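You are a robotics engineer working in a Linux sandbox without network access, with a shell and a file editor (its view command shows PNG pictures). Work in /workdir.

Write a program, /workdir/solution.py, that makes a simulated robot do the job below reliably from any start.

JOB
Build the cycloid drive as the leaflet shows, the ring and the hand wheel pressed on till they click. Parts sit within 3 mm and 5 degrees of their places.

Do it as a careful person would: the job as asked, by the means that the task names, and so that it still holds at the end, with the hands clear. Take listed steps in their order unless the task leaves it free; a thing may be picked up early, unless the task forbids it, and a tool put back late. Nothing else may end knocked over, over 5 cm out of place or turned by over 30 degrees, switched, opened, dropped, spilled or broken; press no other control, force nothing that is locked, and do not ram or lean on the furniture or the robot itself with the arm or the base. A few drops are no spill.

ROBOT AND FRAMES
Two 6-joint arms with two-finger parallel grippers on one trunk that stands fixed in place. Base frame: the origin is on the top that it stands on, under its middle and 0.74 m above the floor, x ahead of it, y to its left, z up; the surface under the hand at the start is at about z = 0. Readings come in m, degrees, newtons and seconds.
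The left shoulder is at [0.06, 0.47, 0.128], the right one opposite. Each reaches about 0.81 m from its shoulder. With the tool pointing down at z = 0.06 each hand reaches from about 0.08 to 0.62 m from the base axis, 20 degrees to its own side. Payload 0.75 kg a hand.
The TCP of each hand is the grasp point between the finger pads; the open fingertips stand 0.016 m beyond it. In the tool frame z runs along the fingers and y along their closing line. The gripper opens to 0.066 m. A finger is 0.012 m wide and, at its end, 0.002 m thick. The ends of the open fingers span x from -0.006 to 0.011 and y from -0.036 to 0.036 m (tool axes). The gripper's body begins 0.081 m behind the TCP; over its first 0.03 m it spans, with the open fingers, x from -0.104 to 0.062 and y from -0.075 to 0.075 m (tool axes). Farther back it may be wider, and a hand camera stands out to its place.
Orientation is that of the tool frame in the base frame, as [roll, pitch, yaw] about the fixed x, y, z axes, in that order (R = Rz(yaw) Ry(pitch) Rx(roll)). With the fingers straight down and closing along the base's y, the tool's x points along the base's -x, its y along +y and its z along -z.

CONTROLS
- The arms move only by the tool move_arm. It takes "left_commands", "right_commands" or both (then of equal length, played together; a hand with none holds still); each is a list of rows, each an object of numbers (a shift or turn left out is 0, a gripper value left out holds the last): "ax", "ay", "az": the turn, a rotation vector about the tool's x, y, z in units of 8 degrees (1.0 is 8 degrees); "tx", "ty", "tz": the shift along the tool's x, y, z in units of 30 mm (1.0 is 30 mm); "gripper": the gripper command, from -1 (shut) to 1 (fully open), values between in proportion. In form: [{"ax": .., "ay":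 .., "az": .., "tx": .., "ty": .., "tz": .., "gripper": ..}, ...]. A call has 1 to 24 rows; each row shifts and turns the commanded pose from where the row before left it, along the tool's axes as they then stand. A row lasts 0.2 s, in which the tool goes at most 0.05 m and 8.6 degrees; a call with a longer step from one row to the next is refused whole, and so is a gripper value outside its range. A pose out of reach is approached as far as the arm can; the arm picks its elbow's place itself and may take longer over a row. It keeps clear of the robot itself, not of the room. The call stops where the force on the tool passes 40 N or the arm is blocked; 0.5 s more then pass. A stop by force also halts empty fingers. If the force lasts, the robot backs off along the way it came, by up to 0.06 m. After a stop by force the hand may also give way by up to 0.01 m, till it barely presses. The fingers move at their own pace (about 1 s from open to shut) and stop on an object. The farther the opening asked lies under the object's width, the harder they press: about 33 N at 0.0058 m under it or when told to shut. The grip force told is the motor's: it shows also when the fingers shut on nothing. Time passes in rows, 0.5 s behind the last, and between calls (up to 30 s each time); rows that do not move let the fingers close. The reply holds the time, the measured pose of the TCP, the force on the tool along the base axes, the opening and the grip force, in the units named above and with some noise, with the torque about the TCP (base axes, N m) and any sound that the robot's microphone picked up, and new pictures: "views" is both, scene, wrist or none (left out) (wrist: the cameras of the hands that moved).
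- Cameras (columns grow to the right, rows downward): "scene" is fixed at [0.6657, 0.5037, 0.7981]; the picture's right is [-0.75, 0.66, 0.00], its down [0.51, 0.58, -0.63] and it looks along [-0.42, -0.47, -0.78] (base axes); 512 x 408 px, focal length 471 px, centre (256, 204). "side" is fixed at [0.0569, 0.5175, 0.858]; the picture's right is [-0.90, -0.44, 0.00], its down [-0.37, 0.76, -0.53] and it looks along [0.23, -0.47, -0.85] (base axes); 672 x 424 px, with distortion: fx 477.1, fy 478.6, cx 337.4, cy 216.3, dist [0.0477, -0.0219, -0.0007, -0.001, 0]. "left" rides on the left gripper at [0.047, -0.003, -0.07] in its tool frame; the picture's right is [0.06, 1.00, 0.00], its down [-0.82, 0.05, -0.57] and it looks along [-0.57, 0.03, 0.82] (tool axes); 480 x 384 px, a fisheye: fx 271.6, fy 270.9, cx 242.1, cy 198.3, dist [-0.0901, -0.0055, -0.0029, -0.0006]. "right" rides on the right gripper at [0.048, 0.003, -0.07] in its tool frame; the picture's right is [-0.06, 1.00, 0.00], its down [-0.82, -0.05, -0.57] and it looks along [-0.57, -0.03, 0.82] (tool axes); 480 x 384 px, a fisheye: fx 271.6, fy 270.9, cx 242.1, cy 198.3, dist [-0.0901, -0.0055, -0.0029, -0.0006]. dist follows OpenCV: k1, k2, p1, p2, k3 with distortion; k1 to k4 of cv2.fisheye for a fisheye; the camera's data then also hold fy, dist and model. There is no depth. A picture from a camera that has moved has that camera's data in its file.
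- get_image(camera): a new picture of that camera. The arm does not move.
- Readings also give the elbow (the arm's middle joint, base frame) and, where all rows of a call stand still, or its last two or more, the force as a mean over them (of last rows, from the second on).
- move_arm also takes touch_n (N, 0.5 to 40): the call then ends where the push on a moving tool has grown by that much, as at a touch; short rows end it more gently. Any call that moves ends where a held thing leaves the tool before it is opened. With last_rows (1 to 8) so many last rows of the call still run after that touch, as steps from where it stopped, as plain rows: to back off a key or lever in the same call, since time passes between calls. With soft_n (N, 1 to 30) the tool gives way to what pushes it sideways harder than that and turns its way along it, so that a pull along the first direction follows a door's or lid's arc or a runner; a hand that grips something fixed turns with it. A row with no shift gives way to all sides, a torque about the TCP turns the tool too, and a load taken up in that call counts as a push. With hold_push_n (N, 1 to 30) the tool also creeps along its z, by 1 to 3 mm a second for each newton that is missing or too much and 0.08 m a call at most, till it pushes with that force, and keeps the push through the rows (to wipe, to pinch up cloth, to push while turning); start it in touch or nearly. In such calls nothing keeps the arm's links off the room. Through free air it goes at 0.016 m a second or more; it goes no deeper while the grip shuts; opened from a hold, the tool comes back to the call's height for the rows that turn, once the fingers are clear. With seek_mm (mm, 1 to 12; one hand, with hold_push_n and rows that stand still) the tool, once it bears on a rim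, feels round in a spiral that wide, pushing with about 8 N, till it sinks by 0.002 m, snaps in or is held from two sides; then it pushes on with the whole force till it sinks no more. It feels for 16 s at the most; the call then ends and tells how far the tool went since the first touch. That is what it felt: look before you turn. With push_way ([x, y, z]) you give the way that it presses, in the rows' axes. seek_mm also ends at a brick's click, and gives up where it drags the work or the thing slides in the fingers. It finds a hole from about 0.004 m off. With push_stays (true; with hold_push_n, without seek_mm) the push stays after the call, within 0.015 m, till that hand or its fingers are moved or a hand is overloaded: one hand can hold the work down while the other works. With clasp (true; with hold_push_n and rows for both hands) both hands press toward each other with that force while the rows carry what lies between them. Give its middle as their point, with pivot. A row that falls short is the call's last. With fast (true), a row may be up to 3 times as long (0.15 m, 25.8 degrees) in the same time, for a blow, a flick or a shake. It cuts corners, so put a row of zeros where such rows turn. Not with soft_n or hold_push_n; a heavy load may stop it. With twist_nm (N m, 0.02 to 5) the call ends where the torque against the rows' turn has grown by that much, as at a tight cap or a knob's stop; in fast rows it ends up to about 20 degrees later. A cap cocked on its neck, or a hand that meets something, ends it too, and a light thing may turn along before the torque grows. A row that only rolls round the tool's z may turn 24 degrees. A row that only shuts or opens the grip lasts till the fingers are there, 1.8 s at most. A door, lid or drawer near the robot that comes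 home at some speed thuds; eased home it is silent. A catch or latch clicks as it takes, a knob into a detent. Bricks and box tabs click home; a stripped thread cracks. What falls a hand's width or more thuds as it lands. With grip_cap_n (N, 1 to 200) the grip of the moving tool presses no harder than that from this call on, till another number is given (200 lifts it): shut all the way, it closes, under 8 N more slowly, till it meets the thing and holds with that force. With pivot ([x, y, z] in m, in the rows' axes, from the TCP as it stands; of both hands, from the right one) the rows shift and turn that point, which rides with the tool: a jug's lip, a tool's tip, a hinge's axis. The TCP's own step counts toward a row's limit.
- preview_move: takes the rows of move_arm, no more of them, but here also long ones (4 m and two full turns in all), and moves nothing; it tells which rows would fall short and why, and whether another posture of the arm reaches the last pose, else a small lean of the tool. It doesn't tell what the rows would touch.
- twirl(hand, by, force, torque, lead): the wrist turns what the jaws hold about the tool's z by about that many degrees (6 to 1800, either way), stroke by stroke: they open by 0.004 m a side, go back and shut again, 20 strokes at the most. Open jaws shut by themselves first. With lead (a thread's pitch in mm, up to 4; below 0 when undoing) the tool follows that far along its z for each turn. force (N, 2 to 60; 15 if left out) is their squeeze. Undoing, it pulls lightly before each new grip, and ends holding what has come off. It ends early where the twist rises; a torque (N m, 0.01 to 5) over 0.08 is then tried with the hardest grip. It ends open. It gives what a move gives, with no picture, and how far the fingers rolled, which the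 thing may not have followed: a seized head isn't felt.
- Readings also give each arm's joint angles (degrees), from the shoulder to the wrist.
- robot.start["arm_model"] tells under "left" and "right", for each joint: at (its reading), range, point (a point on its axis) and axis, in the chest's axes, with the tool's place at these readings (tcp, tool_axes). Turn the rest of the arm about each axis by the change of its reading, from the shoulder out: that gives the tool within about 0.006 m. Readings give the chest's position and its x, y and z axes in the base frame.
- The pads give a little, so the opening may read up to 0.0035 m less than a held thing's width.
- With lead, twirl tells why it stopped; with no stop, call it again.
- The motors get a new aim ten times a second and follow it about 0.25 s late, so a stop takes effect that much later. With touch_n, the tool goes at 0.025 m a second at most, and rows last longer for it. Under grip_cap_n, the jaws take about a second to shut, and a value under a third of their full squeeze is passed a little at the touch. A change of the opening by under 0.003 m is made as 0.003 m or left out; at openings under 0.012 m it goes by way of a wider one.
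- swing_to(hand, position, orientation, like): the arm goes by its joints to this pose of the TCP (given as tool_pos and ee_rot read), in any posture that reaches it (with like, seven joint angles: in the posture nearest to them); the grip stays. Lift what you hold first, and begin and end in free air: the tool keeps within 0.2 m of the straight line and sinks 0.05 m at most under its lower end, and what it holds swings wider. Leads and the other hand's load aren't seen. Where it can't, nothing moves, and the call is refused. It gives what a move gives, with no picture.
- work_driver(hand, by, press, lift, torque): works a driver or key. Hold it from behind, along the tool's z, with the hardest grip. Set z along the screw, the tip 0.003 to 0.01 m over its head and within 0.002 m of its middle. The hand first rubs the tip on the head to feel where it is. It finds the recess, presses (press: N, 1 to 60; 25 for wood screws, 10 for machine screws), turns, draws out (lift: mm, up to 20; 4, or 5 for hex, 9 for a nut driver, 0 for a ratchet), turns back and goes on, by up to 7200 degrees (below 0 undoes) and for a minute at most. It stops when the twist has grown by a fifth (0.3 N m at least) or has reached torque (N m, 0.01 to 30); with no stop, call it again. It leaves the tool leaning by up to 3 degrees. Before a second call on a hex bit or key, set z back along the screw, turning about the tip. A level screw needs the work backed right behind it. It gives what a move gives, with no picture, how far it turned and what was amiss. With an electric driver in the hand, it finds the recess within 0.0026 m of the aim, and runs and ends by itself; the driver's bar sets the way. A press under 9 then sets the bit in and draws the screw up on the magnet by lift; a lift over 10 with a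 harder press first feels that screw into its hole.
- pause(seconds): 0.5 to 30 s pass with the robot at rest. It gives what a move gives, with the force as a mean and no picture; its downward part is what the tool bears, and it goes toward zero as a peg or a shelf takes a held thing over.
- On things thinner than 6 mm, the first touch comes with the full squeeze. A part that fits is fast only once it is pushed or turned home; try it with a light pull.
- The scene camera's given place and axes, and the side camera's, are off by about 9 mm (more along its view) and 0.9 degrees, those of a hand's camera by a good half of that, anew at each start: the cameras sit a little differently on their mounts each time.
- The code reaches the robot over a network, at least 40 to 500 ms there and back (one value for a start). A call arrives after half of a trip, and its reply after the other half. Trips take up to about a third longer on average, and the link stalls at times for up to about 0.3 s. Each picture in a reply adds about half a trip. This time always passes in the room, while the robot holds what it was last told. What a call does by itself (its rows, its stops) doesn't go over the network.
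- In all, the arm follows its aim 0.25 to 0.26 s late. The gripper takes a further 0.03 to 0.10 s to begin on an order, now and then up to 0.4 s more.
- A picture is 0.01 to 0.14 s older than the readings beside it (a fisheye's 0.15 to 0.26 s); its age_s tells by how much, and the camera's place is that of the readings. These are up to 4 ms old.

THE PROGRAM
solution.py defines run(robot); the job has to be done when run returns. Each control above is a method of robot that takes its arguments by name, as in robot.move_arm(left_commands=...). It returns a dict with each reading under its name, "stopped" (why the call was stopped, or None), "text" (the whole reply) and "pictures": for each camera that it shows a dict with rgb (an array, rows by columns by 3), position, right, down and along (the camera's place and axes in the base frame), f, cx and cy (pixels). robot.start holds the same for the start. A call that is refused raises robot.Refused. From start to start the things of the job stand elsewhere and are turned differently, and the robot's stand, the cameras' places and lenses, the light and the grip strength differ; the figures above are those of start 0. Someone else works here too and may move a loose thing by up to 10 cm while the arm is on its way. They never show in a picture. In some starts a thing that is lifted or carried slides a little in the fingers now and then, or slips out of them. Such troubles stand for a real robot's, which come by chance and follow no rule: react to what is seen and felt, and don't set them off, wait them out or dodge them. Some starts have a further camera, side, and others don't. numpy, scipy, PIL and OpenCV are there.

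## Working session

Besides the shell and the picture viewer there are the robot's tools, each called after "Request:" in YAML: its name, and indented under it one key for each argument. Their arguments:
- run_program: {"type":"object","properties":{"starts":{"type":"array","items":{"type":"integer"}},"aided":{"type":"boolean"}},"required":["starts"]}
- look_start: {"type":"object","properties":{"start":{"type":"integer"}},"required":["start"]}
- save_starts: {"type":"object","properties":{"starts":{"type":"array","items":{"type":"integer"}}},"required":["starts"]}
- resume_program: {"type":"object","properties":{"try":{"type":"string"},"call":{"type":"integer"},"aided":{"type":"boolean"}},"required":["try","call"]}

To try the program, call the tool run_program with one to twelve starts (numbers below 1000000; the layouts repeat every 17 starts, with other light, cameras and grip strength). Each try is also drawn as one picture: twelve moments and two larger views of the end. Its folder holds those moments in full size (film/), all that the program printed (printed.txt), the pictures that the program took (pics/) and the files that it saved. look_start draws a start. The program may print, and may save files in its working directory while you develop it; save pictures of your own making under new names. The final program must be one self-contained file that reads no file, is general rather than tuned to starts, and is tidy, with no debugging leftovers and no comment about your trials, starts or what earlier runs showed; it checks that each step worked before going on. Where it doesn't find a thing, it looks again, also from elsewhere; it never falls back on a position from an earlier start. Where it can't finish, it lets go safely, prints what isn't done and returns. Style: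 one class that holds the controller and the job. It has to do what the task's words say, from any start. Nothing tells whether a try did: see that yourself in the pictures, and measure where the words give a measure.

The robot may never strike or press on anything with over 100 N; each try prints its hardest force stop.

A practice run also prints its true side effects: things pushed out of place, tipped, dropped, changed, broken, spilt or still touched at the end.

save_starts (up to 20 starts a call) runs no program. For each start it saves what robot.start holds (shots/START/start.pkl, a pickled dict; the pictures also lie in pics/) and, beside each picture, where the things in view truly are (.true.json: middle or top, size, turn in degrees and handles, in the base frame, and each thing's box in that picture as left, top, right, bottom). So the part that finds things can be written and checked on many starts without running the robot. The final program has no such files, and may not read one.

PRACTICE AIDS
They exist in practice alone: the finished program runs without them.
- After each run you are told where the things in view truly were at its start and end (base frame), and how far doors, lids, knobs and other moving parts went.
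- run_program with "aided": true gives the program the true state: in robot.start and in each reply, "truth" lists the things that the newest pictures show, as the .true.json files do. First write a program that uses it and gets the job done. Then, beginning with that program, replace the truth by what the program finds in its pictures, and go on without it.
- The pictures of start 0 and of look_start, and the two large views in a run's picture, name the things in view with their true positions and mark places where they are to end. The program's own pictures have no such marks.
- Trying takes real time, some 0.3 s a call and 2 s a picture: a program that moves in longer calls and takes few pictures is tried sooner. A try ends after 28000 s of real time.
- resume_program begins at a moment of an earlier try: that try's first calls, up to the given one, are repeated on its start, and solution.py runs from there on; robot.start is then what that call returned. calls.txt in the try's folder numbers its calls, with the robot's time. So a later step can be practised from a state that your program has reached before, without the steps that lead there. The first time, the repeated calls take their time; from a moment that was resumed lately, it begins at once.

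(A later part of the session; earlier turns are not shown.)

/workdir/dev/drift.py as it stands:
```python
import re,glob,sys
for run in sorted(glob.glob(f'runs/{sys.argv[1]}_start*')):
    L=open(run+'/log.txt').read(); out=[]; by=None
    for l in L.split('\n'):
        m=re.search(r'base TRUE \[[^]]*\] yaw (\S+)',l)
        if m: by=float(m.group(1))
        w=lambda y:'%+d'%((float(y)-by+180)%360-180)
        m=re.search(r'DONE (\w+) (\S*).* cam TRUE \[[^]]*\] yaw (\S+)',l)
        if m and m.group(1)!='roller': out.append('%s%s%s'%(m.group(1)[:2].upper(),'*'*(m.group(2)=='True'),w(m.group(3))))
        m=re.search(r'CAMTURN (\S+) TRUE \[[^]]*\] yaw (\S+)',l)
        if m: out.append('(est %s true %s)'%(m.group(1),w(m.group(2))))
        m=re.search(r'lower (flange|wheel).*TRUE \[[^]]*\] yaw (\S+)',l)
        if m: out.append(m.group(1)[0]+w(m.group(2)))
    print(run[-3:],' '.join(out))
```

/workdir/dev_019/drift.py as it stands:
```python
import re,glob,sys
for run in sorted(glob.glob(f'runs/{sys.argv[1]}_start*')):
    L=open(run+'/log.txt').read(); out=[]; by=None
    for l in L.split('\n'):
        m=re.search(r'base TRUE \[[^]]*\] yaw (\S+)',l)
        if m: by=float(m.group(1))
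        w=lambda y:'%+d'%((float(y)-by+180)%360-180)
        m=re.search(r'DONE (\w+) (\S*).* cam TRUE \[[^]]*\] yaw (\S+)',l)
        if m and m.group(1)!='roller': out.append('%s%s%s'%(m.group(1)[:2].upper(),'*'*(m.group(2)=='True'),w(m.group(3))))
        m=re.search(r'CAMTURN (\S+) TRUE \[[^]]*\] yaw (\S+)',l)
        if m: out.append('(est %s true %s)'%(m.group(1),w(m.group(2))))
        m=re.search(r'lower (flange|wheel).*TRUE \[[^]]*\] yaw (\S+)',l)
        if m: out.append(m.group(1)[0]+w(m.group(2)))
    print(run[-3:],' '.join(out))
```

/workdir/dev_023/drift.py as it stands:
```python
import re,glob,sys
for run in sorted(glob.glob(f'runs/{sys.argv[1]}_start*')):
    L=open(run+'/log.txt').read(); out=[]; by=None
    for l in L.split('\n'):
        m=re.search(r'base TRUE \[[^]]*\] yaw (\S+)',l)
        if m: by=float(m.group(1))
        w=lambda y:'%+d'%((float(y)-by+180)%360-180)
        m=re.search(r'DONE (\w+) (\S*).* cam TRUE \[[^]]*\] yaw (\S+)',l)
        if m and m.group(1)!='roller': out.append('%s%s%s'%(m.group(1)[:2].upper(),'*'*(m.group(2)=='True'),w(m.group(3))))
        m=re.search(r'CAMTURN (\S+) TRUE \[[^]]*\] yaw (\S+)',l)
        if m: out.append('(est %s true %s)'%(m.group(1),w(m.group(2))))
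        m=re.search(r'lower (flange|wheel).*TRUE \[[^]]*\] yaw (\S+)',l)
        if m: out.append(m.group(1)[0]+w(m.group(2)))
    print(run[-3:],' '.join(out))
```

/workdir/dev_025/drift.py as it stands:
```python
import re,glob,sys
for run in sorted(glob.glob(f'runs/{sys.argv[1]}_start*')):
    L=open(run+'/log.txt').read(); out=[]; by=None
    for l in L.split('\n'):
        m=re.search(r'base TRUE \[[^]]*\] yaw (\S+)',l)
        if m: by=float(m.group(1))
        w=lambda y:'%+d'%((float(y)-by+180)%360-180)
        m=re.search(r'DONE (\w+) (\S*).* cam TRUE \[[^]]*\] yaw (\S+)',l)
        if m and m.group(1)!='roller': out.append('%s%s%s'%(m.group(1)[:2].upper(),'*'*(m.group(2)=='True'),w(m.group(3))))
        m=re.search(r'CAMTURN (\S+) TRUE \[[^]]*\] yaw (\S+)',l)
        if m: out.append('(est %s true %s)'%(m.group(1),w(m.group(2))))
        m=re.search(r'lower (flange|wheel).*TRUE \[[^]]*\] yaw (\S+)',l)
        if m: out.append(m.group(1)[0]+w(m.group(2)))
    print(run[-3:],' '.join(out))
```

Request:
run_program:
  starts: [165,166,167,168,169,170,171,172,173,174,205,207]
  aided: true

```text
start 165: the program ran to its end; ended at 2676 s after 1342 calls; force stops 0; side effects: none; picture: runs/034_start165/film.png
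truly, at the start (base frame, m): drive base middle [0.344, -0.035, 0.018], turned 85.0 degrees; roller middle [0.141, 0.082, 0.009], turned 147.0 degrees; roller middle [0.04, 0.215, 0.009], turned -73.0 degrees; roller middle [0.213, 0.064, 0.009], turned 4.0 degrees; roller middle [0.146, 0.045, 0.009], turned 177.0 degrees; roller middle [0.203, 0.013, 0.009], turned 155.0 degrees; roller middle [0.102, 0.319, 0.009], turned 16.0 degrees; roller middle [0.32, 0.089, 0.009], turned -146.0 degrees; eccentric cam middle [0.241, -0.014, 0.021], turned -74.0 degrees; cam bearing middle [0.233, -0.357, 0.005], turned -119.0 degrees; lobed disc middle [0.307, -0.188, 0.014], turned -90.0 degrees; output flange middle [0.324, -0.311, 0.014], turned 45.0 degrees; pin ring middle [0.267, 0.212, 0.012], turned -77.0 degrees; hand wheel middle [0.15, -0.128, 0.009], turned 177.0 degrees; disc rest middle [0.307, -0.188, 0.005], turned -90.0 degrees; leaflet middle [0.539, 0.005, 0.133], turned -90.0 degrees
truly, at the end (base frame, m): drive base middle [0.345, -0.036, 0.018], turned 85.0 degrees; roller middle [0.361, -0.078, 0.019], turned 122.0 degrees; roller middle [0.312, -0.005, 0.019], turned -91.0 degrees; roller middle [0.3, -0.042, 0.019], turned 11.0 degrees; roller middle [0.322, -0.075, 0.019], turned 152.0 degrees; roller middle [0.388, -0.05, 0.019], turned 171.0 degrees; roller middle [0.383, -0.011, 0.019], turned -173.0 degrees; roller middle [0.349, 0.009, 0.019], turned -148.0 degrees; eccentric cam middle [0.345, -0.032, 0.031], turned 85.0 degrees; cam bearing middle [0.345, -0.032, 0.015], turned -65.0 degrees; lobed disc middle [0.345, -0.033, 0.015], turned -96.0 degrees; output flange middle [0.351, -0.037, 0.025], turned 86.0 degrees; pin ring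 middle [0.345, -0.036, 0.031], turned 34.0 degrees; hand wheel middle [0.345, -0.036, 0.049], turned 134.0 degrees; ring rest middle [0.267, 0.212, 0.005], turned -76.0 degrees; disc rest middle [0.307, -0.187, 0.005], turned -90.0 degrees
Trying again: the cam is not at its seat.
Trying again: the left arm was stopped: stopped in row 3 (left hand): the held thing left the tool; the commanded pose is now the measured one.
Trying again: the left arm was stopped: stopped in row 3 (left hand): the held thing left the tool; the commanded pose is now the measured one.
Trying again: the cam is not held as it should be.
Trying again: the left arm was stopped: stopped in row 3 (left hand): the held thing left the tool; the commanded pose is now the measured one.
Trying again: a cam is still missing.
Trying again: the cam is not held as it should be.
The drive is built.
calls 1342 t 2676.1 real 2351 cpu 283

start 166: the program ran to its end; ended at 1885 s after 980 calls; force stops 0; side effects: none; picture: runs/034_start166/film.png
truly, at the start (base frame, m): drive base middle [0.323, 0.016, 0.018], turned -95.0 degrees; roller middle [0.127, -0.108, 0.009], turned 23.0 degrees; roller middle [0.01, 0.227, 0.009], turned -40.0 degrees; roller middle [0.154, 0.113, 0.009], turned 90.0 degrees; roller middle [0.149, 0.201, 0.009], turned 134.0 degrees; roller middle [0.227, 0.015, 0.009], turned -155.0 degrees; roller middle [0.102, 0.224, 0.009], turned 52.0 degrees; roller middle [0.193, 0.225, 0.009], turned -147.0 degrees; eccentric cam middle [0.153, -0.289, 0.021], turned -66.0 degrees; cam bearing middle [0.129, -0.235, 0.005], turned -129.0 degrees; lobed disc middle [0.229, -0.259, 0.014], turned -83.0 degrees; output flange middle [0.333, -0.251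, 0.014], turned -75.0 degrees; pin ring middle [0.331, 0.173, 0.012], turned -94.0 degrees; hand wheel middle [0.309, -0.14, 0.009], turned 21.0 degrees; ring rest middle [0.331, 0.173, 0.005], turned -94.0 degrees; leaflet middle [0.535, -0.046, 0.133], turned -89.0 degrees
truly, at the end (base frame, m): drive base middle [0.323, 0.016, 0.018], turned -95.0 degrees; roller middle [0.319, -0.029, 0.019], turned 54.0 degrees; roller middle [0.28, 0.03, 0.019], turned 54.0 degrees; roller middle [0.307, 0.058, 0.019], turned 114.0 degrees; roller middle [0.285, -0.009, 0.019], turned 136.0 degrees; roller middle [0.356, -0.015, 0.019], turned -151.0 degrees; roller middle [0.346, 0.055, 0.019], turned 37.0 degrees; roller middle [0.368, 0.022, 0.019], turned -60.0 degrees; eccentric cam middle [0.322, 0.013, 0.031], turned -95.0 degrees; cam bearing middle [0.323, 0.012, 0.015], turned 155.0 degrees; lobed disc middle [0.323, 0.012, 0.015], turned -154.0 degrees; output flange middle [0.326, 0.01, 0.025], turned 26.0 degrees; pin ring middle [0.323, 0.016, 0.031], turned -95.0 degrees; hand wheel middle [0.323, 0.016, 0.049], turned 40.0 degrees; disc rest middle [0.228, -0.261, 0.005], turned -83.0 degrees; ring rest middle [0.331, 0.173, 0.005], turned -94.0 degrees
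Trying again: the left arm was stopped: stopped in row 8 (left hand): the held thing left the tool; the commanded pose is now the measured one.
Trying again: the wheel does not go on.
The drive is built.
calls 980 t 1884.9 real 1661 cpu 93

start 167: the program ran to its end; ended at 1374 s after 736 calls; force stops 0; side effects: none; picture: runs/034_start167/film.png
truly, at the start (base frame, m): drive base middle [0.338, -0.019, 0.018], turned 99.0 degrees; roller middle [0.153, -0.123, 0.009], turned -90.0 degrees; roller middle [0.198, 0.016, 0.009], turned 172.0 degrees; roller middle [-0.001, 0.266, 0.009], turned 23.0 degrees; roller middle [0.134, 0.211, 0.009], turned 128.0 degrees; roller middle [0.174, 0.063, 0.009], turned -174.0 degrees; roller middle [0.351, 0.099, 0.009], turned -52.0 degrees; roller middle [0.162, 0.282, 0.009], turned 163.0 degrees; eccentric cam middle [0.296, -0.375, 0.021], turned 60.0 degrees; cam bearing middle [0.393, -0.203, 0.005], turned 177.0 degrees; lobed disc middle [0.293, -0.204, 0.014], turned -90.0 degrees; output flange middle [0.177, -0.059, 0.014], turned -91.0 degrees; pin ring middle [0.263, 0.23, 0.012], turned -120.0 degrees; hand wheel middle [0.141, 0.01, 0.009], turned -76.0 degrees; ring rest middle [0.263, 0.23, 0.005], turned -120.0 degrees; leaflet middle [0.529, 0.013, 0.133], turned -89.0 degrees
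truly, at the end (base frame, m): drive base middle [0.338, -0.019, 0.018], turned 99.0 degrees; roller middle [0.325, -0.062, 0.019], turned -76.0 degrees; roller middle [0.383, -0.022, 0.019], turned -67.0 degrees; roller middle [0.369, 0.015, 0.019], turned -49.0 degrees; roller middle [0.299, 0.004, 0.019], turned 138.0 degrees; roller middle [0.364, -0.056, 0.019], turned 145.0 degrees; roller middle [0.331, 0.026, 0.019], turned -53.0 degrees; roller middle [0.296, -0.035, 0.019], turned -106.0 degrees; eccentric cam middle [0.337, -0.015, 0.031], turned 100.0 degrees; cam bearing middle [0.337, -0.015, 0.015], turned -164.0 degrees; lobed disc middle [0.337, -0.015, 0.015], turned -142.0 degrees; output flange middle [0.344, -0.018, 0.025], turned 100.0 degrees; pin ring middle [0.338, -0.019, 0.031], turned -4.0 degrees; hand wheel middle [0.338, -0.019, 0.049], turned -172.0 degrees; ring rest middle [0.263, 0.23, 0.005], turned -120.0 degrees; disc rest middle [0.293, -0.204, 0.005], turned -90.0 degrees
The drive is built.
calls 736 t 1373.8 real 1311 cpu 75

start 168: the program ran to its end; ended at 1570 s after 815 calls; force stops 0; side effects: none; picture: runs/034_start168/film.png
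truly, at the start (base frame, m): drive base middle [0.398, -0.072, 0.018], turned 91.0 degrees; roller middle [0.175, 0.071, 0.009], turned -87.0 degrees; roller middle [0.073, 0.152, 0.009], turned 145.0 degrees; roller middle [0.265, -0.012, 0.009], turned -162.0 degrees; roller middle [0.257, 0.048, 0.009], turned 51.0 degrees; roller middle [0.356, -0.165, 0.009], turned -141.0 degrees; roller middle [0.061, 0.284, 0.009], turned -179.0 degrees; roller middle [0.288, 0.245, 0.009], turned 108.0 degrees; eccentric cam middle [0.369, -0.231, 0.021], turned 58.0 degrees; cam bearing middle [0.5, -0.23, 0.005], turned -36.0 degrees; lobed disc middle [0.271, -0.253, 0.014], turned -126.0 degrees; output flange middle [0.194, -0.36, 0.014], turned -113.0 degrees; pin ring middle [0.375, 0.085, 0.012], turned -117.0 degrees; hand wheel middle [0.244, -0.072, 0.009], turned -10.0 degrees; ring rest middle [0.375, 0.085, 0.005], turned -117.0 degrees; disc rest middle [0.271, -0.253, 0.005], turned -126.0 degrees
truly, at the end (base frame, m): drive base middle [0.398, -0.072, 0.018], turned 91.0 degrees; roller middle [0.362, -0.044, 0.019], turned -116.0 degrees; roller middle [0.397, -0.027, 0.019], turned -114.0 degrees; roller middle [0.354, -0.083, 0.019], turned -167.0 degrees; roller middle [0.418, -0.112, 0.019], turned 22.0 degrees; roller middle [0.379, -0.113, 0.019], turned -139.0 degrees; roller middle [0.442, -0.082, 0.019], turned -169.0 degrees; roller middle [0.433, -0.043, 0.019], turned 180.0 degrees; eccentric cam middle [0.398, -0.068, 0.031], turned 91.0 degrees; cam bearing middle [0.398, -0.068, 0.015], turned -17.0 degrees; lobed disc middle [0.398, -0.069, 0.015], turned 153.0 degrees; output flange middle [0.395, -0.077, 0.025], turned -27.0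 degrees; pin ring middle [0.398, -0.072, 0.031], turned -115.0 degrees; hand wheel middle [0.398, -0.072, 0.049], turned -90.0 degrees; disc rest middle [0.271, -0.253, 0.005], turned -126.0 degrees; sample spool middle [0.14, 0.705, 0.026], turned 0.0 degrees
The drive is built.
calls 815 t 1570.1 real 1473 cpu 79

start 169: the program ran to its end; ended at 1766 s after 1007 calls; force stops 0; side effects: none; picture: runs/034_start169/film.png
truly, at the start (base frame, m): drive base middle [0.37, 0.055, 0.018], turned -106.0 degrees; roller middle [0.366, 0.159, 0.009], turned 151.0 degrees; roller middle [0.244, -0.001, 0.009], turned -116.0 degrees; roller middle [0.159, 0.292, 0.009], turned 69.0 degrees; roller middle [0.295, 0.225, 0.009], turned -98.0 degrees; roller middle [0.254, 0.316, 0.009], turned 132.0 degrees; roller middle [0.134, 0.22, 0.009], turned 30.0 degrees; roller middle [0.101, 0.075, 0.009], turned -103.0 degrees; eccentric cam middle [0.289, -0.128, 0.021], turned 29.0 degrees; cam bearing middle [0.258, 0.153, 0.005], turned -14.0 degrees; lobed disc middle [0.387, -0.105, 0.014], turned -67.0 degrees; output flange middle [0.246, -0.265, 0.014], turned -2.0 degrees; pin ring middle [0.396, 0.261, 0.012], turned -94.0 degrees; hand wheel middle [0.209, -0.194, 0.009], turned 130.0 degrees; ring rest middle [0.396, 0.261, 0.005], turned -94.0 degrees; disc rest middle [0.387, -0.105, 0.005], turned -67.0 degrees
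truly, at the end (base frame, m): drive base middle [0.365, 0.043, 0.018], turned -109.0 degrees; roller middle [0.389, 0.004, 0.019], turned 177.0 degrees; roller middle [0.359, 0.088, 0.019], turned -50.0 degrees; roller middle [0.41, 0.038, 0.019], turned -61.0 degrees; roller middle [0.396, 0.075, 0.019], turned -103.0 degrees; roller middle [0.326, 0.067, 0.019], turned 101.0 degrees; roller middle [0.322, 0.027, 0.019], turned 37.0 degrees; roller middle [0.35, 0.0, 0.019], turned -60.0 degrees; eccentric cam middle [0.364, 0.039, 0.031], turned -110.0 degrees; cam bearing middle [0.364, 0.039, 0.015], turned -18.0 degrees; lobed disc middle [0.364, 0.04, 0.015], turned -48.0 degrees; output flange middle [0.359, 0.045, 0.025], turned -109.0 degrees; pin ring middle [0.365, 0.043, 0.031], turned -109.0 degrees; hand wheel middle [0.365, 0.042, 0.049], turned -18.0 degrees; ring rest middle [0.395, 0.262, 0.005], turned -94.0 degrees; disc rest middle [0.39, -0.101, 0.005], turned -68.0 degrees
The drive is built.
calls 1007 t 1765.8 real 1899 cpu 78

start 170: the program ran to its end; ended at 1378 s after 750 calls; force stops 0; side effects: none; picture: runs/034_start170/film.png
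truly, at the start (base frame, m): drive base middle [0.311, -0.031, 0.018], turned -90.0 degrees; roller middle [0.201, 0.416, 0.009], turned -153.0 degrees; roller middle [0.407, -0.006, 0.009], turned -19.0 degrees; roller middle [0.372, 0.067, 0.009], turned 159.0 degrees; roller middle [0.167, 0.177, 0.009], turned 124.0 degrees; roller middle [0.516, 0.262, 0.009], turned 80.0 degrees; roller middle [0.3, 0.369, 0.009], turned 10.0 degrees; roller middle [0.266, 0.173, 0.009], turned 79.0 degrees; eccentric cam middle [0.195, -0.019, 0.021], turned -109.0 degrees; cam bearing middle [0.435, -0.204, 0.005], turned 92.0 degrees; lobed disc middle [0.307, -0.164, 0.014], turned -91.0 degrees; output flange middle [0.289, -0.262, 0.014], turned -60.0 degrees; pin ring middle [0.391, 0.237, 0.012], turned -89.0 degrees; hand wheel middle [0.169, -0.104, 0.009], turned -59.0 degrees; disc rest middle [0.307, -0.164, 0.005], turned -91.0 degrees; ring rest middle [0.391, 0.237, 0.005], turned -89.0 degrees
truly, at the end (base frame, m): drive base middle [0.311, -0.031, 0.018], turned -91.0 degrees; roller middle [0.355, -0.021, 0.019], turned 47.0 degrees; roller middle [0.346, -0.06, 0.019], turned -48.0 degrees; roller middle [0.275, -0.059, 0.019], turned 150.0 degrees; roller middle [0.267, -0.021, 0.019], turned 116.0 degrees; roller middle [0.311, -0.077, 0.019], turned 38.0 degrees; roller middle [0.331, 0.009, 0.019], turned -91.0 degrees; roller middle [0.292, 0.01, 0.019], turned 66.0 degrees; eccentric cam middle [0.311, -0.035, 0.031], turned -92.0 degrees; cam bearing middle [0.311, -0.035, 0.015], turned 120.0 degrees; lobed disc middle [0.311, -0.035, 0.015], turned -89.0 degrees; output flange middle [0.315, -0.037, 0.025], turned 30.0 degrees; pin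 ring middle [0.311, -0.031, 0.031], turned -90.0 degrees; hand wheel middle [0.311, -0.032, 0.049], turned -91.0 degrees; ring rest middle [0.391, 0.237, 0.005], turned -89.0 degrees; disc rest middle [0.309, -0.162, 0.005], turned -91.0 degrees
The drive is built.
calls 750 t 1377.5 real 1361 cpu 76

start 171: the program ran to its end; ended at 1605 s after 726 calls; force stops 0; side effects: none; picture: runs/034_start171/film.png
truly, at the start (base frame, m): drive base middle [0.278, -0.018, 0.018], turned 51.0 degrees; roller middle [0.109, -0.188, 0.009], turned 3.0 degrees; roller middle [0.347, 0.108, 0.009], turned -60.0 degrees; roller middle [0.081, -0.118, 0.009], turned -47.0 degrees; roller middle [0.257, 0.309, 0.009], turned -53.0 degrees; roller middle [0.122, 0.142, 0.009], turned -126.0 degrees; roller middle [0.04, 0.304, 0.009], turned 176.0 degrees; roller middle [-0.025, 0.327, 0.009], turned -63.0 degrees; eccentric cam middle [0.355, -0.241, 0.021], turned 163.0 degrees; cam bearing middle [0.115, 0.064, 0.005], turned -158.0 degrees; lobed disc middle [0.224, -0.196, 0.014], turned -108.0 degrees; output flange middle [-0.051, -0.3, 0.014], turned 45.0 degrees; pin ring middle [0.233, 0.194, 0.012], turned -86.0 degrees; hand wheel middle [0.147, -0.014, 0.009], turned 117.0 degrees; leaflet middle [0.488, -0.081, 0.133], turned -90.0 degrees; disc rest middle [0.224, -0.196, 0.005], turned -108.0 degrees
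truly, at the end (base frame, m): drive base middle [0.278, -0.018, 0.018], turned 51.0 degrees; roller middle [0.267, -0.062, 0.019], turned -14.0 degrees; roller middle [0.307, 0.017, 0.019], turned -69.0 degrees; roller middle [0.268, 0.026, 0.019], turned -65.0 degrees; roller middle [0.237, 0.002, 0.019], turned -71.0 degrees; roller middle [0.237, -0.038, 0.019], turned -119.0 degrees; roller middle [0.306, -0.054, 0.019], turned 77.0 degrees; roller middle [0.323, -0.019, 0.019], turned -87.0 degrees; eccentric cam middle [0.28, -0.015, 0.031], turned 54.0 degrees; cam bearing middle [0.28, -0.016, 0.015], turned -177.0 degrees; lobed disc middle [0.28, -0.016, 0.015], turned -67.0 degrees; output flange middle [0.283, -0.022, 0.025], turned 51.0 degrees; pin ring middle [0.278, -0.018, 0.031], turned -1.0 degrees; hand wheel middle [0.278, -0.018, 0.049], turned 140.0 degrees; disc rest middle [0.226, -0.195, 0.005], turned -109.0 degrees; ring rest middle [0.232, 0.195, 0.005], turned -86.0 degrees
The drive is built.
calls 726 t 1604.4 real 1513 cpu 77

start 172: the program ran to its end; ended at 1333 s after 741 calls; force stops 0; side effects: none; picture: runs/034_start172/film.png
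truly, at the start (base frame, m): drive base middle [0.378, -0.01, 0.018], turned -36.0 degrees; roller middle [0.181, -0.08, 0.009], turned -13.0 degrees; roller middle [0.235, -0.103, 0.009], turned -65.0 degrees; roller middle [0.219, 0.2, 0.009], turned 37.0 degrees; roller middle [0.468, 0.3, 0.009], turned 107.0 degrees; roller middle [0.168, -0.119, 0.009], turned -37.0 degrees; roller middle [0.103, 0.001, 0.009], turned 142.0 degrees; roller middle [0.175, 0.131, 0.009], turned 127.0 degrees; eccentric cam middle [0.225, -0.021, 0.021], turned -43.0 degrees; cam bearing middle [0.341, -0.289, 0.005], turned 69.0 degrees; lobed disc middle [0.359, -0.167, 0.014], turned -59.0 degrees; output flange middle [0.244, -0.305, 0.014], turned -85.0 degrees; pin ring middle [0.338, 0.172, 0.012], turned -71.0 degrees; hand wheel middle [0.428, -0.384, 0.009], turned -154.0 degrees; disc rest middle [0.359, -0.167, 0.005], turned -59.0 degrees; leaflet middle [0.584, -0.047, 0.133], turned -92.0 degrees
truly, at the end (base frame, m): drive base middle [0.378, -0.01, 0.018], turned -36.0 degrees; roller middle [0.38, -0.055, 0.019], turned -7.0 degrees; roller middle [0.344, -0.039, 0.019], turned -83.0 degrees; roller middle [0.357, 0.03, 0.019], turned 21.0 degrees; roller middle [0.415, -0.037, 0.019], turned -64.0 degrees; roller middle [0.422, 0.002, 0.019], turned 25.0 degrees; roller middle [0.334, -0.002, 0.019], turned 176.0 degrees; eccentric cam middle [0.381, -0.012, 0.031], turned -38.0 degrees; cam bearing middle [0.381, -0.012, 0.015], turned -147.0 degrees; lobed disc middle [0.381, -0.012, 0.015], turned -95.0 degrees; output flange middle [0.385, -0.011, 0.025], turned 84.0 degrees; pin ring middle [0.378, -0.01, 0.031], turned 66.0 degrees; hand wheel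 middle [0.378, -0.01, 0.049], turned 143.0 degrees; sample spool middle [0.14, 0.705, 0.026], turned 0.0 degrees; ring rest middle [0.338, 0.172, 0.005], turned -71.0 degrees; disc rest middle [0.358, -0.168, 0.005], turned -59.0 degrees
The drive is built.
calls 741 t 1332.5 real 1304 cpu 73

start 173: the program ran to its end; ended at 1283 s after 736 calls; force stops 0; side effects: none; picture: runs/034_start173/film.png
truly, at the start (base frame, m): drive base middle [0.362, 0.028, 0.018], turned 151.0 degrees; roller middle [0.274, 0.213, 0.009], turned 157.0 degrees; roller middle [0.26, 0.274, 0.009], turned 173.0 degrees; roller middle [0.252, -0.025, 0.009], turned -173.0 degrees; roller middle [0.0, 0.077, 0.009], turned -74.0 degrees; roller middle [0.315, -0.087, 0.009], turned -9.0 degrees; roller middle [0.219, -0.114, 0.009], turned 52.0 degrees; roller middle [0.255, 0.363, 0.009], turned 121.0 degrees; eccentric cam middle [0.166, -0.315, 0.021], turned 84.0 degrees; cam bearing middle [0.155, 0.089, 0.005], turned -89.0 degrees; lobed disc middle [0.325, -0.174, 0.014], turned -93.0 degrees; output flange middle [0.345, -0.28, 0.014], turned 76.0 degrees; pin ring middle [0.399, 0.242, 0.012], turned -95.0 degrees; hand wheel middle [0.13, -0.084, 0.009], turned -48.0 degrees; disc rest middle [0.325, -0.174, 0.005], turned -93.0 degrees; ring rest middle [0.399, 0.242, 0.005], turned -95.0 degrees
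truly, at the end (base frame, m): drive base middle [0.362, 0.028, 0.018], turned 151.0 degrees; roller middle [0.355, 0.073, 0.019], turned 162.0 degrees; roller middle [0.321, 0.01, 0.019], turned 150.0 degrees; roller middle [0.393, 0.061, 0.019], turned -169.0 degrees; roller middle [0.408, 0.025, 0.019], turned -34.0 degrees; roller middle [0.389, -0.009, 0.019], turned -8.0 degrees; roller middle [0.35, -0.016, 0.019], turned 34.0 degrees; roller middle [0.323, 0.05, 0.019], turned 84.0 degrees; eccentric cam middle [0.359, 0.03, 0.031], turned 150.0 degrees; cam bearing middle [0.359, 0.03, 0.015], turned -69.0 degrees; lobed disc middle [0.36, 0.029, 0.015], turned -88.0 degrees; output flange middle [0.365, 0.034, 0.025], turned 152.0 degrees; pin ring middle [0.362, 0.028, 0.031], turned -106.0 degrees; hand wheel middle [0.362, 0.028, 0.049], turned -30.0 degrees; ring rest middle [0.399, 0.242, 0.005], turned -95.0 degrees; disc rest middle [0.325, -0.174, 0.005], turned -93.0 degrees
The drive is built.
calls 736 t 1283.3 real 1272 cpu 76

start 174: the program ran to its end; ended at 1649 s after 869 calls; force stops 0; side effects: none; picture: runs/034_start174/film.png
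truly, at the start (base frame, m): drive base middle [0.305, -0.044, 0.018], turned -92.0 degrees; roller middle [0.147, 0.016, 0.009], turned 165.0 degrees; roller middle [0.4, 0.064, 0.009], turned -36.0 degrees; roller middle [0.184, 0.208, 0.009], turned 169.0 degrees; roller middle [0.435, 0.261, 0.009], turned -14.0 degrees; roller middle [0.154, -0.097, 0.009], turned 79.0 degrees; roller middle [0.118, 0.232, 0.009], turned -105.0 degrees; roller middle [0.002, 0.207, 0.009], turned 141.0 degrees; eccentric cam middle [0.19, -0.047, 0.021], turned -172.0 degrees; cam bearing middle [0.266, -0.383, 0.005], turned 34.0 degrees; lobed disc middle [0.341, -0.18, 0.014], turned -111.0 degrees; output flange middle [0.12, -0.205, 0.014], turned -114.0 degrees; pin ring middle [0.273, 0.147, 0.012], turned -90.0 degrees; hand wheel middle [0.298, -0.29, 0.009], turned -55.0 degrees; disc rest middle [0.341, -0.18, 0.005], turned -111.0 degrees; leaflet middle [0.538, -0.034, 0.133], turned -91.0 degrees
truly, at the end (base frame, m): drive base middle [0.305, -0.044, 0.018], turned -92.0 degrees; roller middle [0.261, -0.032, 0.019], turned 46.0 degrees; roller middle [0.303, -0.089, 0.019], turned -75.0 degrees; roller middle [0.326, -0.004, 0.019], turned -177.0 degrees; roller middle [0.349, -0.035, 0.019], turned -12.0 degrees; roller middle [0.339, -0.073, 0.019], turned 98.0 degrees; roller middle [0.268, -0.071, 0.019], turned 28.0 degrees; roller middle [0.287, -0.002, 0.019], turned -149.0 degrees; eccentric cam middle [0.305, -0.048, 0.031], turned -91.0 degrees; cam bearing middle [0.305, -0.047, 0.015], turned 68.0 degrees; lobed disc middle [0.305, -0.047, 0.015], turned -91.0 degrees; output flange middle [0.298, -0.044, 0.025], turned -92.0 degrees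; pin ring middle [0.305, -0.044, 0.031], turned -41.0 degrees; hand wheel middle [0.305, -0.044, 0.049], turned -137.0 degrees; disc rest middle [0.341, -0.18, 0.005], turned -111.0 degrees; ring rest middle [0.273, 0.147, 0.005], turned -90.0 degrees
Trying again: the wheel does not go on.
The drive is built.
calls 869 t 1648.5 real 1584 cpu 81

start 205: the program ran to its end; ended at 1894 s after 834 calls; force stops 0; side effects: none; picture: runs/034_start205/film.png
truly, at the start (base frame, m): drive base middle [0.278, -0.018, 0.018], turned 51.0 degrees; roller middle [0.109, -0.188, 0.009], turned 3.0 degrees; roller middle [0.347, 0.108, 0.009], turned -60.0 degrees; roller middle [0.081, -0.118, 0.009], turned -47.0 degrees; roller middle [0.257, 0.309, 0.009], turned -53.0 degrees; roller middle [0.122, 0.142, 0.009], turned -126.0 degrees; roller middle [0.04, 0.304, 0.009], turned 176.0 degrees; roller middle [-0.025, 0.327, 0.009], turned -63.0 degrees; eccentric cam middle [0.355, -0.241, 0.021], turned 163.0 degrees; cam bearing middle [0.115, 0.064, 0.005], turned -158.0 degrees; lobed disc middle [0.224, -0.196, 0.014], turned -108.0 degrees; output flange middle [-0.051, -0.3, 0.014], turned 45.0 degrees; pin ring middle [0.233, 0.194, 0.012], turned -86.0 degrees; hand wheel middle [0.147, -0.014, 0.009], turned 117.0 degrees; leaflet middle [0.488, -0.081, 0.133], turned -90.0 degrees; ring rest middle [0.233, 0.194, 0.005], turned -86.0 degrees
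truly, at the end (base frame, m): drive base middle [0.278, -0.018, 0.018], turned 51.0 degrees; roller middle [0.267, -0.062, 0.019], turned -12.0 degrees; roller middle [0.306, 0.017, 0.019], turned -69.0 degrees; roller middle [0.268, 0.026, 0.019], turned -64.0 degrees; roller middle [0.237, 0.002, 0.019], turned -79.0 degrees; roller middle [0.237, -0.038, 0.019], turned -116.0 degrees; roller middle [0.306, -0.054, 0.019], turned 77.0 degrees; roller middle [0.323, -0.019, 0.019], turned -93.0 degrees; eccentric cam middle [0.28, -0.015, 0.031], turned 53.0 degrees; cam bearing middle [0.28, -0.015, 0.015], turned -118.0 degrees; lobed disc middle [0.28, -0.016, 0.015], turned -67.0 degrees; output flange middle [0.283, -0.022, 0.025], turned 52.0 degrees; pin ring middle [0.278, -0.018, 0.031], turned -1.0 degrees; hand wheel middle [0.278, -0.018, 0.049], turned 141.0 degrees; disc rest middle [0.224, -0.196, 0.005], turned -108.0 degrees; ring rest middle [0.233, 0.194, 0.005], turned -86.0 degrees
Trying again: the right arm was stopped: stopped in row 3 (right hand): the held thing left the tool; the commanded pose is now the measured one.
The drive is built.
calls 834 t 1894.1 real 1626 cpu 87

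start 207: the program ran to its end; ended at 1418 s after 770 calls; force stops 0; side effects: none; picture: runs/034_start207/film.png
truly, at the start (base frame, m): drive base middle [0.362, 0.028, 0.018], turned 151.0 degrees; roller middle [0.274, 0.213, 0.009], turned 157.0 degrees; roller middle [0.26, 0.274, 0.009], turned 173.0 degrees; roller middle [0.252, -0.025, 0.009], turned -173.0 degrees; roller middle [0.0, 0.077, 0.009], turned -74.0 degrees; roller middle [0.315, -0.087, 0.009], turned -9.0 degrees; roller middle [0.219, -0.114, 0.009], turned 52.0 degrees; roller middle [0.255, 0.363, 0.009], turned 121.0 degrees; eccentric cam middle [0.166, -0.315, 0.021], turned 84.0 degrees; cam bearing middle [0.155, 0.089, 0.005], turned -89.0 degrees; lobed disc middle [0.325, -0.174, 0.014], turned -93.0 degrees; output flange middle [0.345, -0.28, 0.014], turned 76.0 degrees; pin ring middle [0.399, 0.242, 0.012], turned -95.0 degrees; hand wheel middle [0.13, -0.084, 0.009], turned -48.0 degrees; disc rest middle [0.325, -0.174, 0.005], turned -93.0 degrees; ring rest middle [0.399, 0.242, 0.005], turned -95.0 degrees
truly, at the end (base frame, m): drive base middle [0.362, 0.028, 0.018], turned 151.0 degrees; roller middle [0.321, 0.011, 0.019], turned 150.0 degrees; roller middle [0.393, 0.061, 0.019], turned 162.0 degrees; roller middle [0.355, 0.073, 0.019], turned -165.0 degrees; roller middle [0.408, 0.025, 0.019], turned -34.0 degrees; roller middle [0.389, -0.009, 0.019], turned 112.0 degrees; roller middle [0.35, -0.016, 0.019], turned 33.0 degrees; eccentric cam middle [0.359, 0.03, 0.031], turned 150.0 degrees; cam bearing middle [0.359, 0.03, 0.015], turned -69.0 degrees; lobed disc middle [0.36, 0.03, 0.015], turned -88.0 degrees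; output flange middle [0.356, 0.028, 0.025], turned -89.0 degrees; pin ring middle [0.362, 0.028, 0.031], turned -106.0 degrees; hand wheel middle [0.362, 0.028, 0.049], turned -30.0 degrees; ring rest middle [0.398, 0.243, 0.005], turned -95.0 degrees; disc rest middle [0.326, -0.175, 0.005], turned -93.0 degrees
The drive is built.
calls 770 t 1418.0 real 1360 cpu 77
```

```bash
cd /workdir && ls runs/034_start165 | head -30; python3 dev/drift.py 034; grep -nE "PICK cam|picked|TROUBLE|EXAMINE|RESCUE|SETDOWN|SET |DONE|STOPPED|INSPECT cam|heard" runs/034_start165/log.txt | cut -c1-230 | sed -n 14,110p
```

```text
calls.txt
dev.pkl
exams.pkl
film
film.png
log.txt
pics
printed.txt
solution.py
state_1019.pkl
state_1093.pkl
state_1124.pkl
state_1186.pkl
state_127.pkl
state_1340.pkl
state_163.pkl
state_198.pkl
state_243.pkl
state_280.pkl
state_315.pkl
state_353.pkl
state_398.pkl
state_432.pkl
state_465.pkl
state_553.pkl
state_668.pkl
state_733.pkl
state_763.pkl
state_89.pkl
state_975.pkl
165 CA+4 BE+4 (est -14.8 true -15) (est -1.0 true -1) DI-1 f-1 FL-1 RI*-1 w+1 WH*+0
166 CA+0 BE+8 (est 2.3 true +2) (est 0.9 true +0) DI+0 f+0 FL+2 RI*+2 w-2 w-3 w-3 w-3 w+0 WH*+0
167 CA-6 BE-7 (est -7.1 true -7) (est 0.8 true +0) DI+0 f+0 FL+0 RI*+0 w+1 WH*+1
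168 CA-1 BE-5 (est -6.0 true -6) (est 1.9 true +0) (est -1.0 true -2) DI-2 f-2 FL-2 RI*-2 w-1 WH*+0
169 CA-21 BE-24 (est -18.0 true -21) (est -0.1 true -3) DI+0 f+0 FL-1 RI*-1 w-1 WH*-1
170 CA+2 BE+5 (est -23.0 true -25) (est -2.2 true -2) (est -0.1 true +0) DI+1 f+1 FL+1 RI*+1 w+0 w+0 w-1 WH*-1
171 CA-1 BE+2 (est 3.7 true +2) (est 0.7 true -1) DI-1 f-1 FL-1 RI*-1 w+2 w+3 WH*+3
172 CA+0 BE+11 (est 5.8 true +5) (est 0.0 true -1) DI-1 f-1 FL-2 RI*-2 w-2 WH*-2
173 CA-3 BE-6 (est 2.3 true +1) (est 0.4 true +0) DI+0 f+0 f-1 FL-1 RI*-1 w+0 WH*-1
174 CA-1 BE-3 (est -2.1 true -3) (est -0.1 true -1) DI-1 f-2 FL-1 RI*-1 w+1 w+2 w+4 w+4 w+1 w+1 WH*+1
205 CA-1 BE-3 (est 3.3 true +4) (est 1.1 true +1) DI+1 f+1 FL+2 RI*+2 w+2 w+2 WH*+2
207 CA-6 BE-2 (est -4.0 true -5) (est -1.5 true -3) (est -0.9 true -2) DI-2 f-2 f-2 FL-3 RI*-3 w-1 w-1 WH*-1
212:[353 651s] DONE roller False TRUE [382. -10.  10.] yaw -168.0 tilt 0 cam TRUE [241. -14.   0.] yaw -74.0 tilt 0 base TRUE [344. -35.   0.] yaw 85.0 tilt 0
214:[353 651s] PICK cam right cost 0.7 [240.2  -9.7   0. ] yaw -81.8 tilt 0.0 lean 0 to [345. -34.  10.]
223:[368 680s] picked True 0.0109
234:[385 712s] INSPECT cam None
237:[388 719s] INSPECT cam None
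240:[391 726s] INSPECT cam None
243:[395 736s] INSPECT cam None
244:[395 736s] TROUBLE the cam is not at its seat in ['finish', 'finish']
246:[398 741s] EXAMINE cam [345.13 -32.9 ] from v95
250:[408 764s] EXAMINED ('[326.3 -18.2  23.5] yaw -4.3 tilt 97.9', array([-0.  ,  0.99, -0.14])) cpu 15 [([0.329, 0.0, 0.018], 98)]
251:[408 764s] RESCUE cost 17.547393708663378
252:[408 764s] PICK cam left cost 17.5 [326.3 -18.2  23.5] yaw -4.3 tilt 97.9 lean 55 to [326. -18.  23.]
260:  STOPPED 428 stopped in row 3 (left hand): the held thing left the tool; the commanded pose is now the measured one
262:[428 814s] TROUBLE the left arm was stopped: stopped in row 3 (left hand): the held thing left the tool; the commanded pose is now the measured one in ['find_missing', 'recover', 'pick', 'pick']
264:[432 820s] EXAMINE cam [344.84 -32.98] from v101
268:[442 842s] EXAMINED ('[328.6 -20.1  23.8] yaw 2.1 tilt 94.2', array([ 0.  ,  1.  , -0.07])) cpu 15 [([0.332, -0.001, 0.018], 98)]
269:[442 842s] RESCUE cost 24.18153164647334
270:[442 842s] PICK cam left cost 24.2 [328.6 -20.1  23.8] yaw 2.1 tilt 94.2 lean 50 to [329. -20.  24.]
278:  STOPPED 461 stopped in row 3 (left hand): the held thing left the tool; the commanded pose is now the measured one
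280:[461 888s] TROUBLE the left arm was stopped: stopped in row 3 (left hand): the held thing left the tool; the commanded pose is now the measured one in ['find_missing', 'recover', 'pick', 'pick']
282:[465 894s] EXAMINE cam [344.57 -34.07] from v107
286:[475 916s] EXAMINED None cpu 14 [([0.337, -0.001, 0.018], 98)]
287:[519 999s] EXAMINE cam [330.5  24.5] from v124
291:[529 1026s] EXAMINED ('[333.1 -19.3  24.7] yaw -3.6 tilt 96.0', array([ 0.02,  0.99, -0.1 ])) cpu 15 [([0.337, -0.001, 0.018], 98)]
292:[529 1026s] RESCUE cost 38.46851780669476
293:[529 1026s] PICK cam left cost 38.5 [333.1 -19.3  24.7] yaw -3.6 tilt 96.0 lean 70 to [333. -19.  25.]
301:[549 1080s] TROUBLE the cam is not held as it should be in ['find_missing', 'recover', 'pick', 'pick']
303:[553 1086s] EXAMINE cam [344.92 -32.83] from v129
307:[564 1111s] EXAMINED ('[325.1 -11.7  -4.1] yaw 115.2 tilt 46.9', array([0.05, 0.73, 0.68])) cpu 14 [([0.327, -0.001, 0.019], 91)]
308:[564 1111s] RESCUE cost 11.902684168414806
309:[564 1111s] PICK cam left cost 11.9 [325.1 -11.7  -4.1] yaw 115.2 tilt 46.9 lean 5 to [325. -12.  -4.]
312:[572 1141s] picked False 0.0185
313:[617 1211s] EXAMINE cam [-164.5 -200.5] from v147
314:[627 1240s] EXAMINED None cpu 1 []
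315:[627 1240s] EXAMINE cam [-170.5 -325. ] from v150
316:[633 1253s] EXAMINED None cpu 0 []
317:[633 1253s] EXAMINE cam [318.5  23. ] from v152
321:[644 1280s] EXAMINED ('[324.5 -20.2  19.6] yaw -4.7 tilt 89.3', array([0.06, 1.  , 0.01])) cpu 27 [([0.327, -0.001, 0.019], 91)]
322:[644 1280s] RESCUE cost 19.547058272946614
323:[644 1280s] PICK cam left cost 19.5 [324.5 -20.2  19.6] yaw -4.7 tilt 89.3 lean 45 to [324. -20.  20.]
331:  STOPPED 664 stopped in row 3 (left hand): the held thing left the tool; the commanded pose is now the measured one
333:[664 1344s] TROUBLE the left arm was stopped: stopped in row 3 (left hand): the held thing left the tool; the commanded pose is now the measured one in ['find_missing', 'recover', 'pick', 'pick']
335:[668 1350s] EXAMINE cam [344.65 -33.1 ] from v158
339:[678 1372s] EXAMINED ('[326.6 -10.3  -6.4] yaw 114.1 tilt 43.2', array([0.  , 0.69, 0.73])) cpu 14 [([0.325, -0.001, 0.019], 91)]
340:[678 1372s] RESCUE cost 9.20660331464883
341:[678 1372s] PICK cam left cost 9.2 [326.6 -10.3  -6.4] yaw 114.1 tilt 43.2 lean 0 to [327. -10.  -6.]
344:[686 1402s] picked False 0.0185
345:[730 1468s] TROUBLE a cam is still missing in ['find_missing']
347:[733 1478s] EXAMINE cam [345.44 -34.41] from v176
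351:[743 1500s] EXAMINED ('[327.5 -20.2  22. ] yaw -171.6 tilt 96.3', array([-0.01,  0.99, -0.11])) cpu 29 [([0.325, -0.001, 0.019], 91)]
352:[743 1500s] RESCUE cost 20.634349577192815
353:[743 1500s] PICK cam left cost 20.6 [327.5 -20.2  22. ] yaw -171.6 tilt 96.3 lean 55 to [327. -20.  22.]
360:[759 1559s] TROUBLE the cam is not held as it should be in ['find_missing', 'recover', 'pick', 'pick']
362:[763 1566s] EXAMINE cam [345.33 -33.99] from v181
366:[773 1588s] EXAMINED ('[334.6 -11.7  -5.7] yaw 4.5 tilt 43.5', array([-0.12,  0.68,  0.73])) cpu 14 [([0.331, -0.003, 0.02], 90)]
367:[773 1588s] RESCUE cost 22.86126668566886
368:[773 1588s] PICK cam left cost 22.9 [334.6 -11.7  -5.7] yaw 4.5 tilt 43.5 lean 0 to [335. -12.  -6.]
376:[791 1633s] picked True 0.0109
377:[791 1633s] SETDOWN cam
382:[803 1651s] SET [240.2  -0.1   0. ] yaw 6.7 tilt 0.0 TRUE [241.  -4.  -2.] yaw 13.0 tilt 90
383:[803 1651s] PICK cam right cost 0.7 [240.2  -0.1   0. ] yaw 6.7 tilt 0.0 lean 0 to [345. -35.  10.]
385:[814 1677s] picked False 0.0658
386:[814 1677s] PICK cam right cost 0.7 [241.9 -14.7  -0.6] yaw -41.5 tilt 0.4 lean 7 to [345. -35.  10.]
388:[827 1705s] picked False 0.0658
389:[827 1705s] PICK cam right cost 1.0 [247.2 -14.3  -0.3] yaw -159.2 tilt 0.1 lean 7 to [345. -35.  10.]
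390:[841 1736s] picked False 0.0658
391:[841 1736s] EXAMINE cam [345.1 -34.7] from v199
395:[851 1759s] EXAMINED None cpu 1 []
396:[898 1835s] EXAMINE cam [228.5 -13. ] from v216
400:[908 1862s] EXAMINED ('[245.2 -23.6   7.1] yaw 5.3 tilt 88.1', array([-0.22,  0.97,  0.03])) cpu 14 [([0.241, -0.004, 0.01], 90)]
401:[908 1862s] RESCUE cost 12.469264123895051
402:[908 1862s] PICK cam left cost 12.5 [245.2 -23.6   7.1] yaw 5.3 tilt 88.1 lean 60 to [245. -24.   7.]
410:[925 1909s] picked True 0.0109
411:[925 1909s] SETDOWN cam
416:[939 1937s] SET [140.   39.4   0. ] yaw -2.7 tilt 0.0 TRUE [146.  39.   0.] yaw -5.0 tilt 0
417:[939 1937s] PICK cam left cost 1.7 [140.   39.4   0. ] yaw -2.7 tilt 0.0 lean 7 to [345. -34.  10.]
426:[954 1966s] picked True 0.0109
437:[971 2000s] INSPECT cam [0.2 0.5 0.3] yaw 3.4 tilt 0.4
440:[975 2008s] INSPECT cam [-0.1  0.3  0.3] yaw 2.2 tilt 0.5
441:[975 2008s] DONE cam False TRUE [345. -33.  10.] yaw 89.0 tilt 0 cam TRUE [345. -33.  10.] yaw 89.0 tilt 0 base TRUE [345. -36.   0.] yaw 85.0 tilt 0
452:[991 2037s] picked True 0.0308
472:[1019 2082s] DONE bearing False TRUE [345. -32.  10.] yaw -64.0 tilt 0 cam TRUE [345. -32.  10.] yaw 89.0 tilt 0 base TRUE [345. -36.   0.] yaw 85.0 tilt 0
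483:[1031 2106s] picked True 0.0434
518:[1093 2224s] DONE disc False TRUE [345. -33.  10.] yaw -95.0 tilt 0 cam TRUE [345. -33.  10.] yaw 84.0 tilt 0 base TRUE [345. -36.   0.] yaw 85.0 tilt 0
529:[1106 2245s] picked True 0.0248
544:[1124 2273s] DONE flange False TRUE [351. -36.  11.] yaw 85.0 tilt 0 cam TRUE [345. -32.  10.] yaw 84.0 tilt 0 base TRUE [345. -36.   0.] yaw 85.0 tilt 0
555:[1141 2304s] picked True 0.0164
573:  TEXT 1177 heard: snap
580:[1186 2387s] DONE ring True TRUE [345. -36.  28.] yaw 34.0 tilt 0 cam TRUE [345. -32.  10.] yaw 84.0 tilt 0 base TRUE [345. -36.   0.] yaw 85.0 tilt 0
632:[1300 2603s] picked True 0.0374
651:  TEXT 1332 heard: snap
658:[1340 2670s] DONE wheel True TRUE [345. -36.  40.] yaw 134.0 tilt 0 cam TRUE [345. -32.  10.] yaw 85.0 tilt 0 base TRUE [345. -36.   0.] yaw 85.0 tilt 0
```

```bash
cd /workdir && grep -nE "acc base" runs/034_start169/log.txt | awk '{print $1,$2,$(NF-7),$(NF-6),$(NF-5),$(NF-4),$(NF-3),$(NF-2)}' | uniq -f2 | head -40;  grep -nE "PICK|picked|TROUBLE|DONE" runs/034_start169/log.txt | cut -c1-170
```

```text
3:[50 70s] TRUE [370. 55. 0.] yaw -106.0
369:[611 1065s] TRUE [369. 54. 0.] yaw -106.0
381:[655 1139s] TRUE [369. 53. 0.] yaw -106.0
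404:[726 1259s] TRUE [365. 43. 0.] yaw -109.0
23:[93 156s] PICK roller left cost 0.0 [262.1 312.7   0. ] yaw 0.0 tilt 0.0 lean 0 to [405.  83.  10.]
32:[106 207s] picked True 0.0149
47:[128 242s] DONE roller False TRUE [330.  77.  10.] yaw 116.0 tilt 0 cam TRUE [ 289. -128.    0.] yaw 29.0 tilt 0 base TRUE [370.  55.   0.] yaw -106.0 tilt 0
49:[128 242s] PICK roller left cost 0.0 [141.1 217.9   0. ] yaw 0.0 tilt 0.0 lean 0 to [405.  83.  10.]
59:[142 264s] picked True 0.0146
74:[167 306s] DONE roller False TRUE [329.  37.  10.] yaw 43.0 tilt 0 cam TRUE [ 289. -128.    0.] yaw 29.0 tilt 0 base TRUE [370.  55.   0.] yaw -106.0 tilt 0
76:[167 306s] PICK roller left cost 0.1 [248.2  -4.4   0. ] yaw 0.0 tilt 0.0 lean 0 to [405.  83.  10.]
85:[181 328s] picked True 0.0149
100:[200 360s] DONE roller False TRUE [363. 100.  10.] yaw -51.0 tilt 0 cam TRUE [ 289. -128.    0.] yaw 29.0 tilt 0 base TRUE [370.  55.   0.] yaw -106.0 tilt 0
102:[200 360s] PICK roller left cost 0.1 [302.2 221.2   0. ] yaw -0.0 tilt 0.0 lean 0 to [405.  83.  10.]
112:[214 383s] picked True 0.0149
127:[233 415s] DONE roller False TRUE [400.  88.  10.] yaw -104.0 tilt 0 cam TRUE [ 289. -128.    0.] yaw 29.0 tilt 0 base TRUE [370.  55.   0.] yaw -106.0 tilt 0
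129:[233 415s] PICK roller left cost 0.5 [105.8  72.7   0. ] yaw -0.0 tilt 0.0 lean 7 to [362.   7.  10.]
138:[245 434s] picked True 0.0146
153:[266 470s] DONE roller False TRUE [358.  12.  10.] yaw -60.0 tilt 0 cam TRUE [ 289. -128.    0.] yaw 29.0 tilt 0 base TRUE [370.  55.   0.] yaw -106.0 tilt 0
155:[266 470s] PICK roller left cost 0.6 [166.4 289.6  -0.6] yaw 0.0 tilt 0.0 lean 7 to [420.  47.  11.]
164:[279 491s] picked True 0.0148
179:[298 525s] DONE roller False TRUE [415.  52.  10.] yaw -58.0 tilt 0 cam TRUE [ 289. -128.    0.] yaw 29.0 tilt 0 base TRUE [370.  55.   0.] yaw -106.0 tilt 0
181:[298 525s] PICK roller left cost 0.9 [373.8 154.4  -0. ] yaw 0.0 tilt 0.1 lean 7 to [400.  13.  11.]
190:[312 548s] picked True 0.0146
205:[334 585s] DONE roller False TRUE [396.  18.  10.] yaw 175.0 tilt 0 cam TRUE [ 289. -128.    0.] yaw 29.0 tilt 0 base TRUE [370.  55.   0.] yaw -106.0 tilt 0
207:[334 585s] PICK cam right cost 5.0 [ 289.  -133.9    0. ] yaw 6.9 tilt 0.0 lean 21 to [375.  50.  11.]
216:[351 617s] picked True 0.0106
240:[389 681s] DONE cam False TRUE [368.  52.  10.] yaw -127.0 tilt 0 cam TRUE [368.  52.  10.] yaw -127.0 tilt 0 base TRUE [370.  55.   0.] yaw -106.0 tilt 0
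242:[389 681s] PICK bearing left cost 1.0 [265.1 148.7   0. ] yaw -0.0 tilt 0.0 lean 0 to [373.  46.  11.]
251:[404 708s] picked True 0.0308
272:[431 752s] DONE bearing False TRUE [367.  53.  10.] yaw -11.0 tilt 0 cam TRUE [368.  53.  10.] yaw -130.0 tilt 0 base TRUE [370.  55.   0.] yaw -106.0 tilt 0
274:[431 752s] PICK disc right cost 4.6 [ 392.1 -110.7    9. ] yaw -8.1 tilt 0.0 lean 14 to [374.  47.  11.]
283:[448 786s] picked False 0.0508
284:[448 786s] PICK disc right cost 5.2 [ 390.6 -111.1    8.5] yaw -8.2 tilt 0.2 lean 14 to [374.  47.  11.]
293:[464 812s] picked True 0.0443
425:[768 1344s] DONE disc False TRUE [363.  39.  10.] yaw -45.0 tilt 0 cam TRUE [364.  39.  10.] yaw -109.0 tilt 0 base TRUE [365.  43.   0.] yaw -109.0 tilt 0
427:[768 1344s] PICK flange right cost 2.9 [ 247.5 -263.9    0. ] yaw -1.2 tilt 0.0 lean 14 to [370.  37.  12.]
436:[783 1371s] picked True 0.0248
451:[806 1411s] DONE flange False TRUE [358.  43.  11.] yaw -101.0 tilt 0 cam TRUE [363.  39.  10.] yaw -110.0 tilt 0 base TRUE [365.  43.   0.] yaw -109.0 tilt 0
453:[806 1411s] PICK ring left cost 0.5 [404.1 255.1   9. ] yaw 8.5 tilt 0.0 lean 0 to [369.  36.  28.]
462:[821 1440s] picked True 0.0166
487:[874 1526s] DONE ring True TRUE [365.  43.  28.] yaw -109.0 tilt 0 cam TRUE [363.  39.  10.] yaw -110.0 tilt 0 base TRUE [365.  43.   0.] yaw -109.0 tilt 0
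520:[946 1656s] PICK wheel right cost 3.3 [ 211.6 -198.2    0. ] yaw -5.0 tilt 0.0 lean 14 to [369.  37.  40.]
529:[962 1683s] picked True 0.0376
555:[1005 1760s] DONE wheel True TRUE [365.  42.  40.] yaw -18.0 tilt 0 cam TRUE [364.  39.  10.] yaw -110.0 tilt 0 base TRUE [365.  43.   0.] yaw -109.0 tilt 0
```

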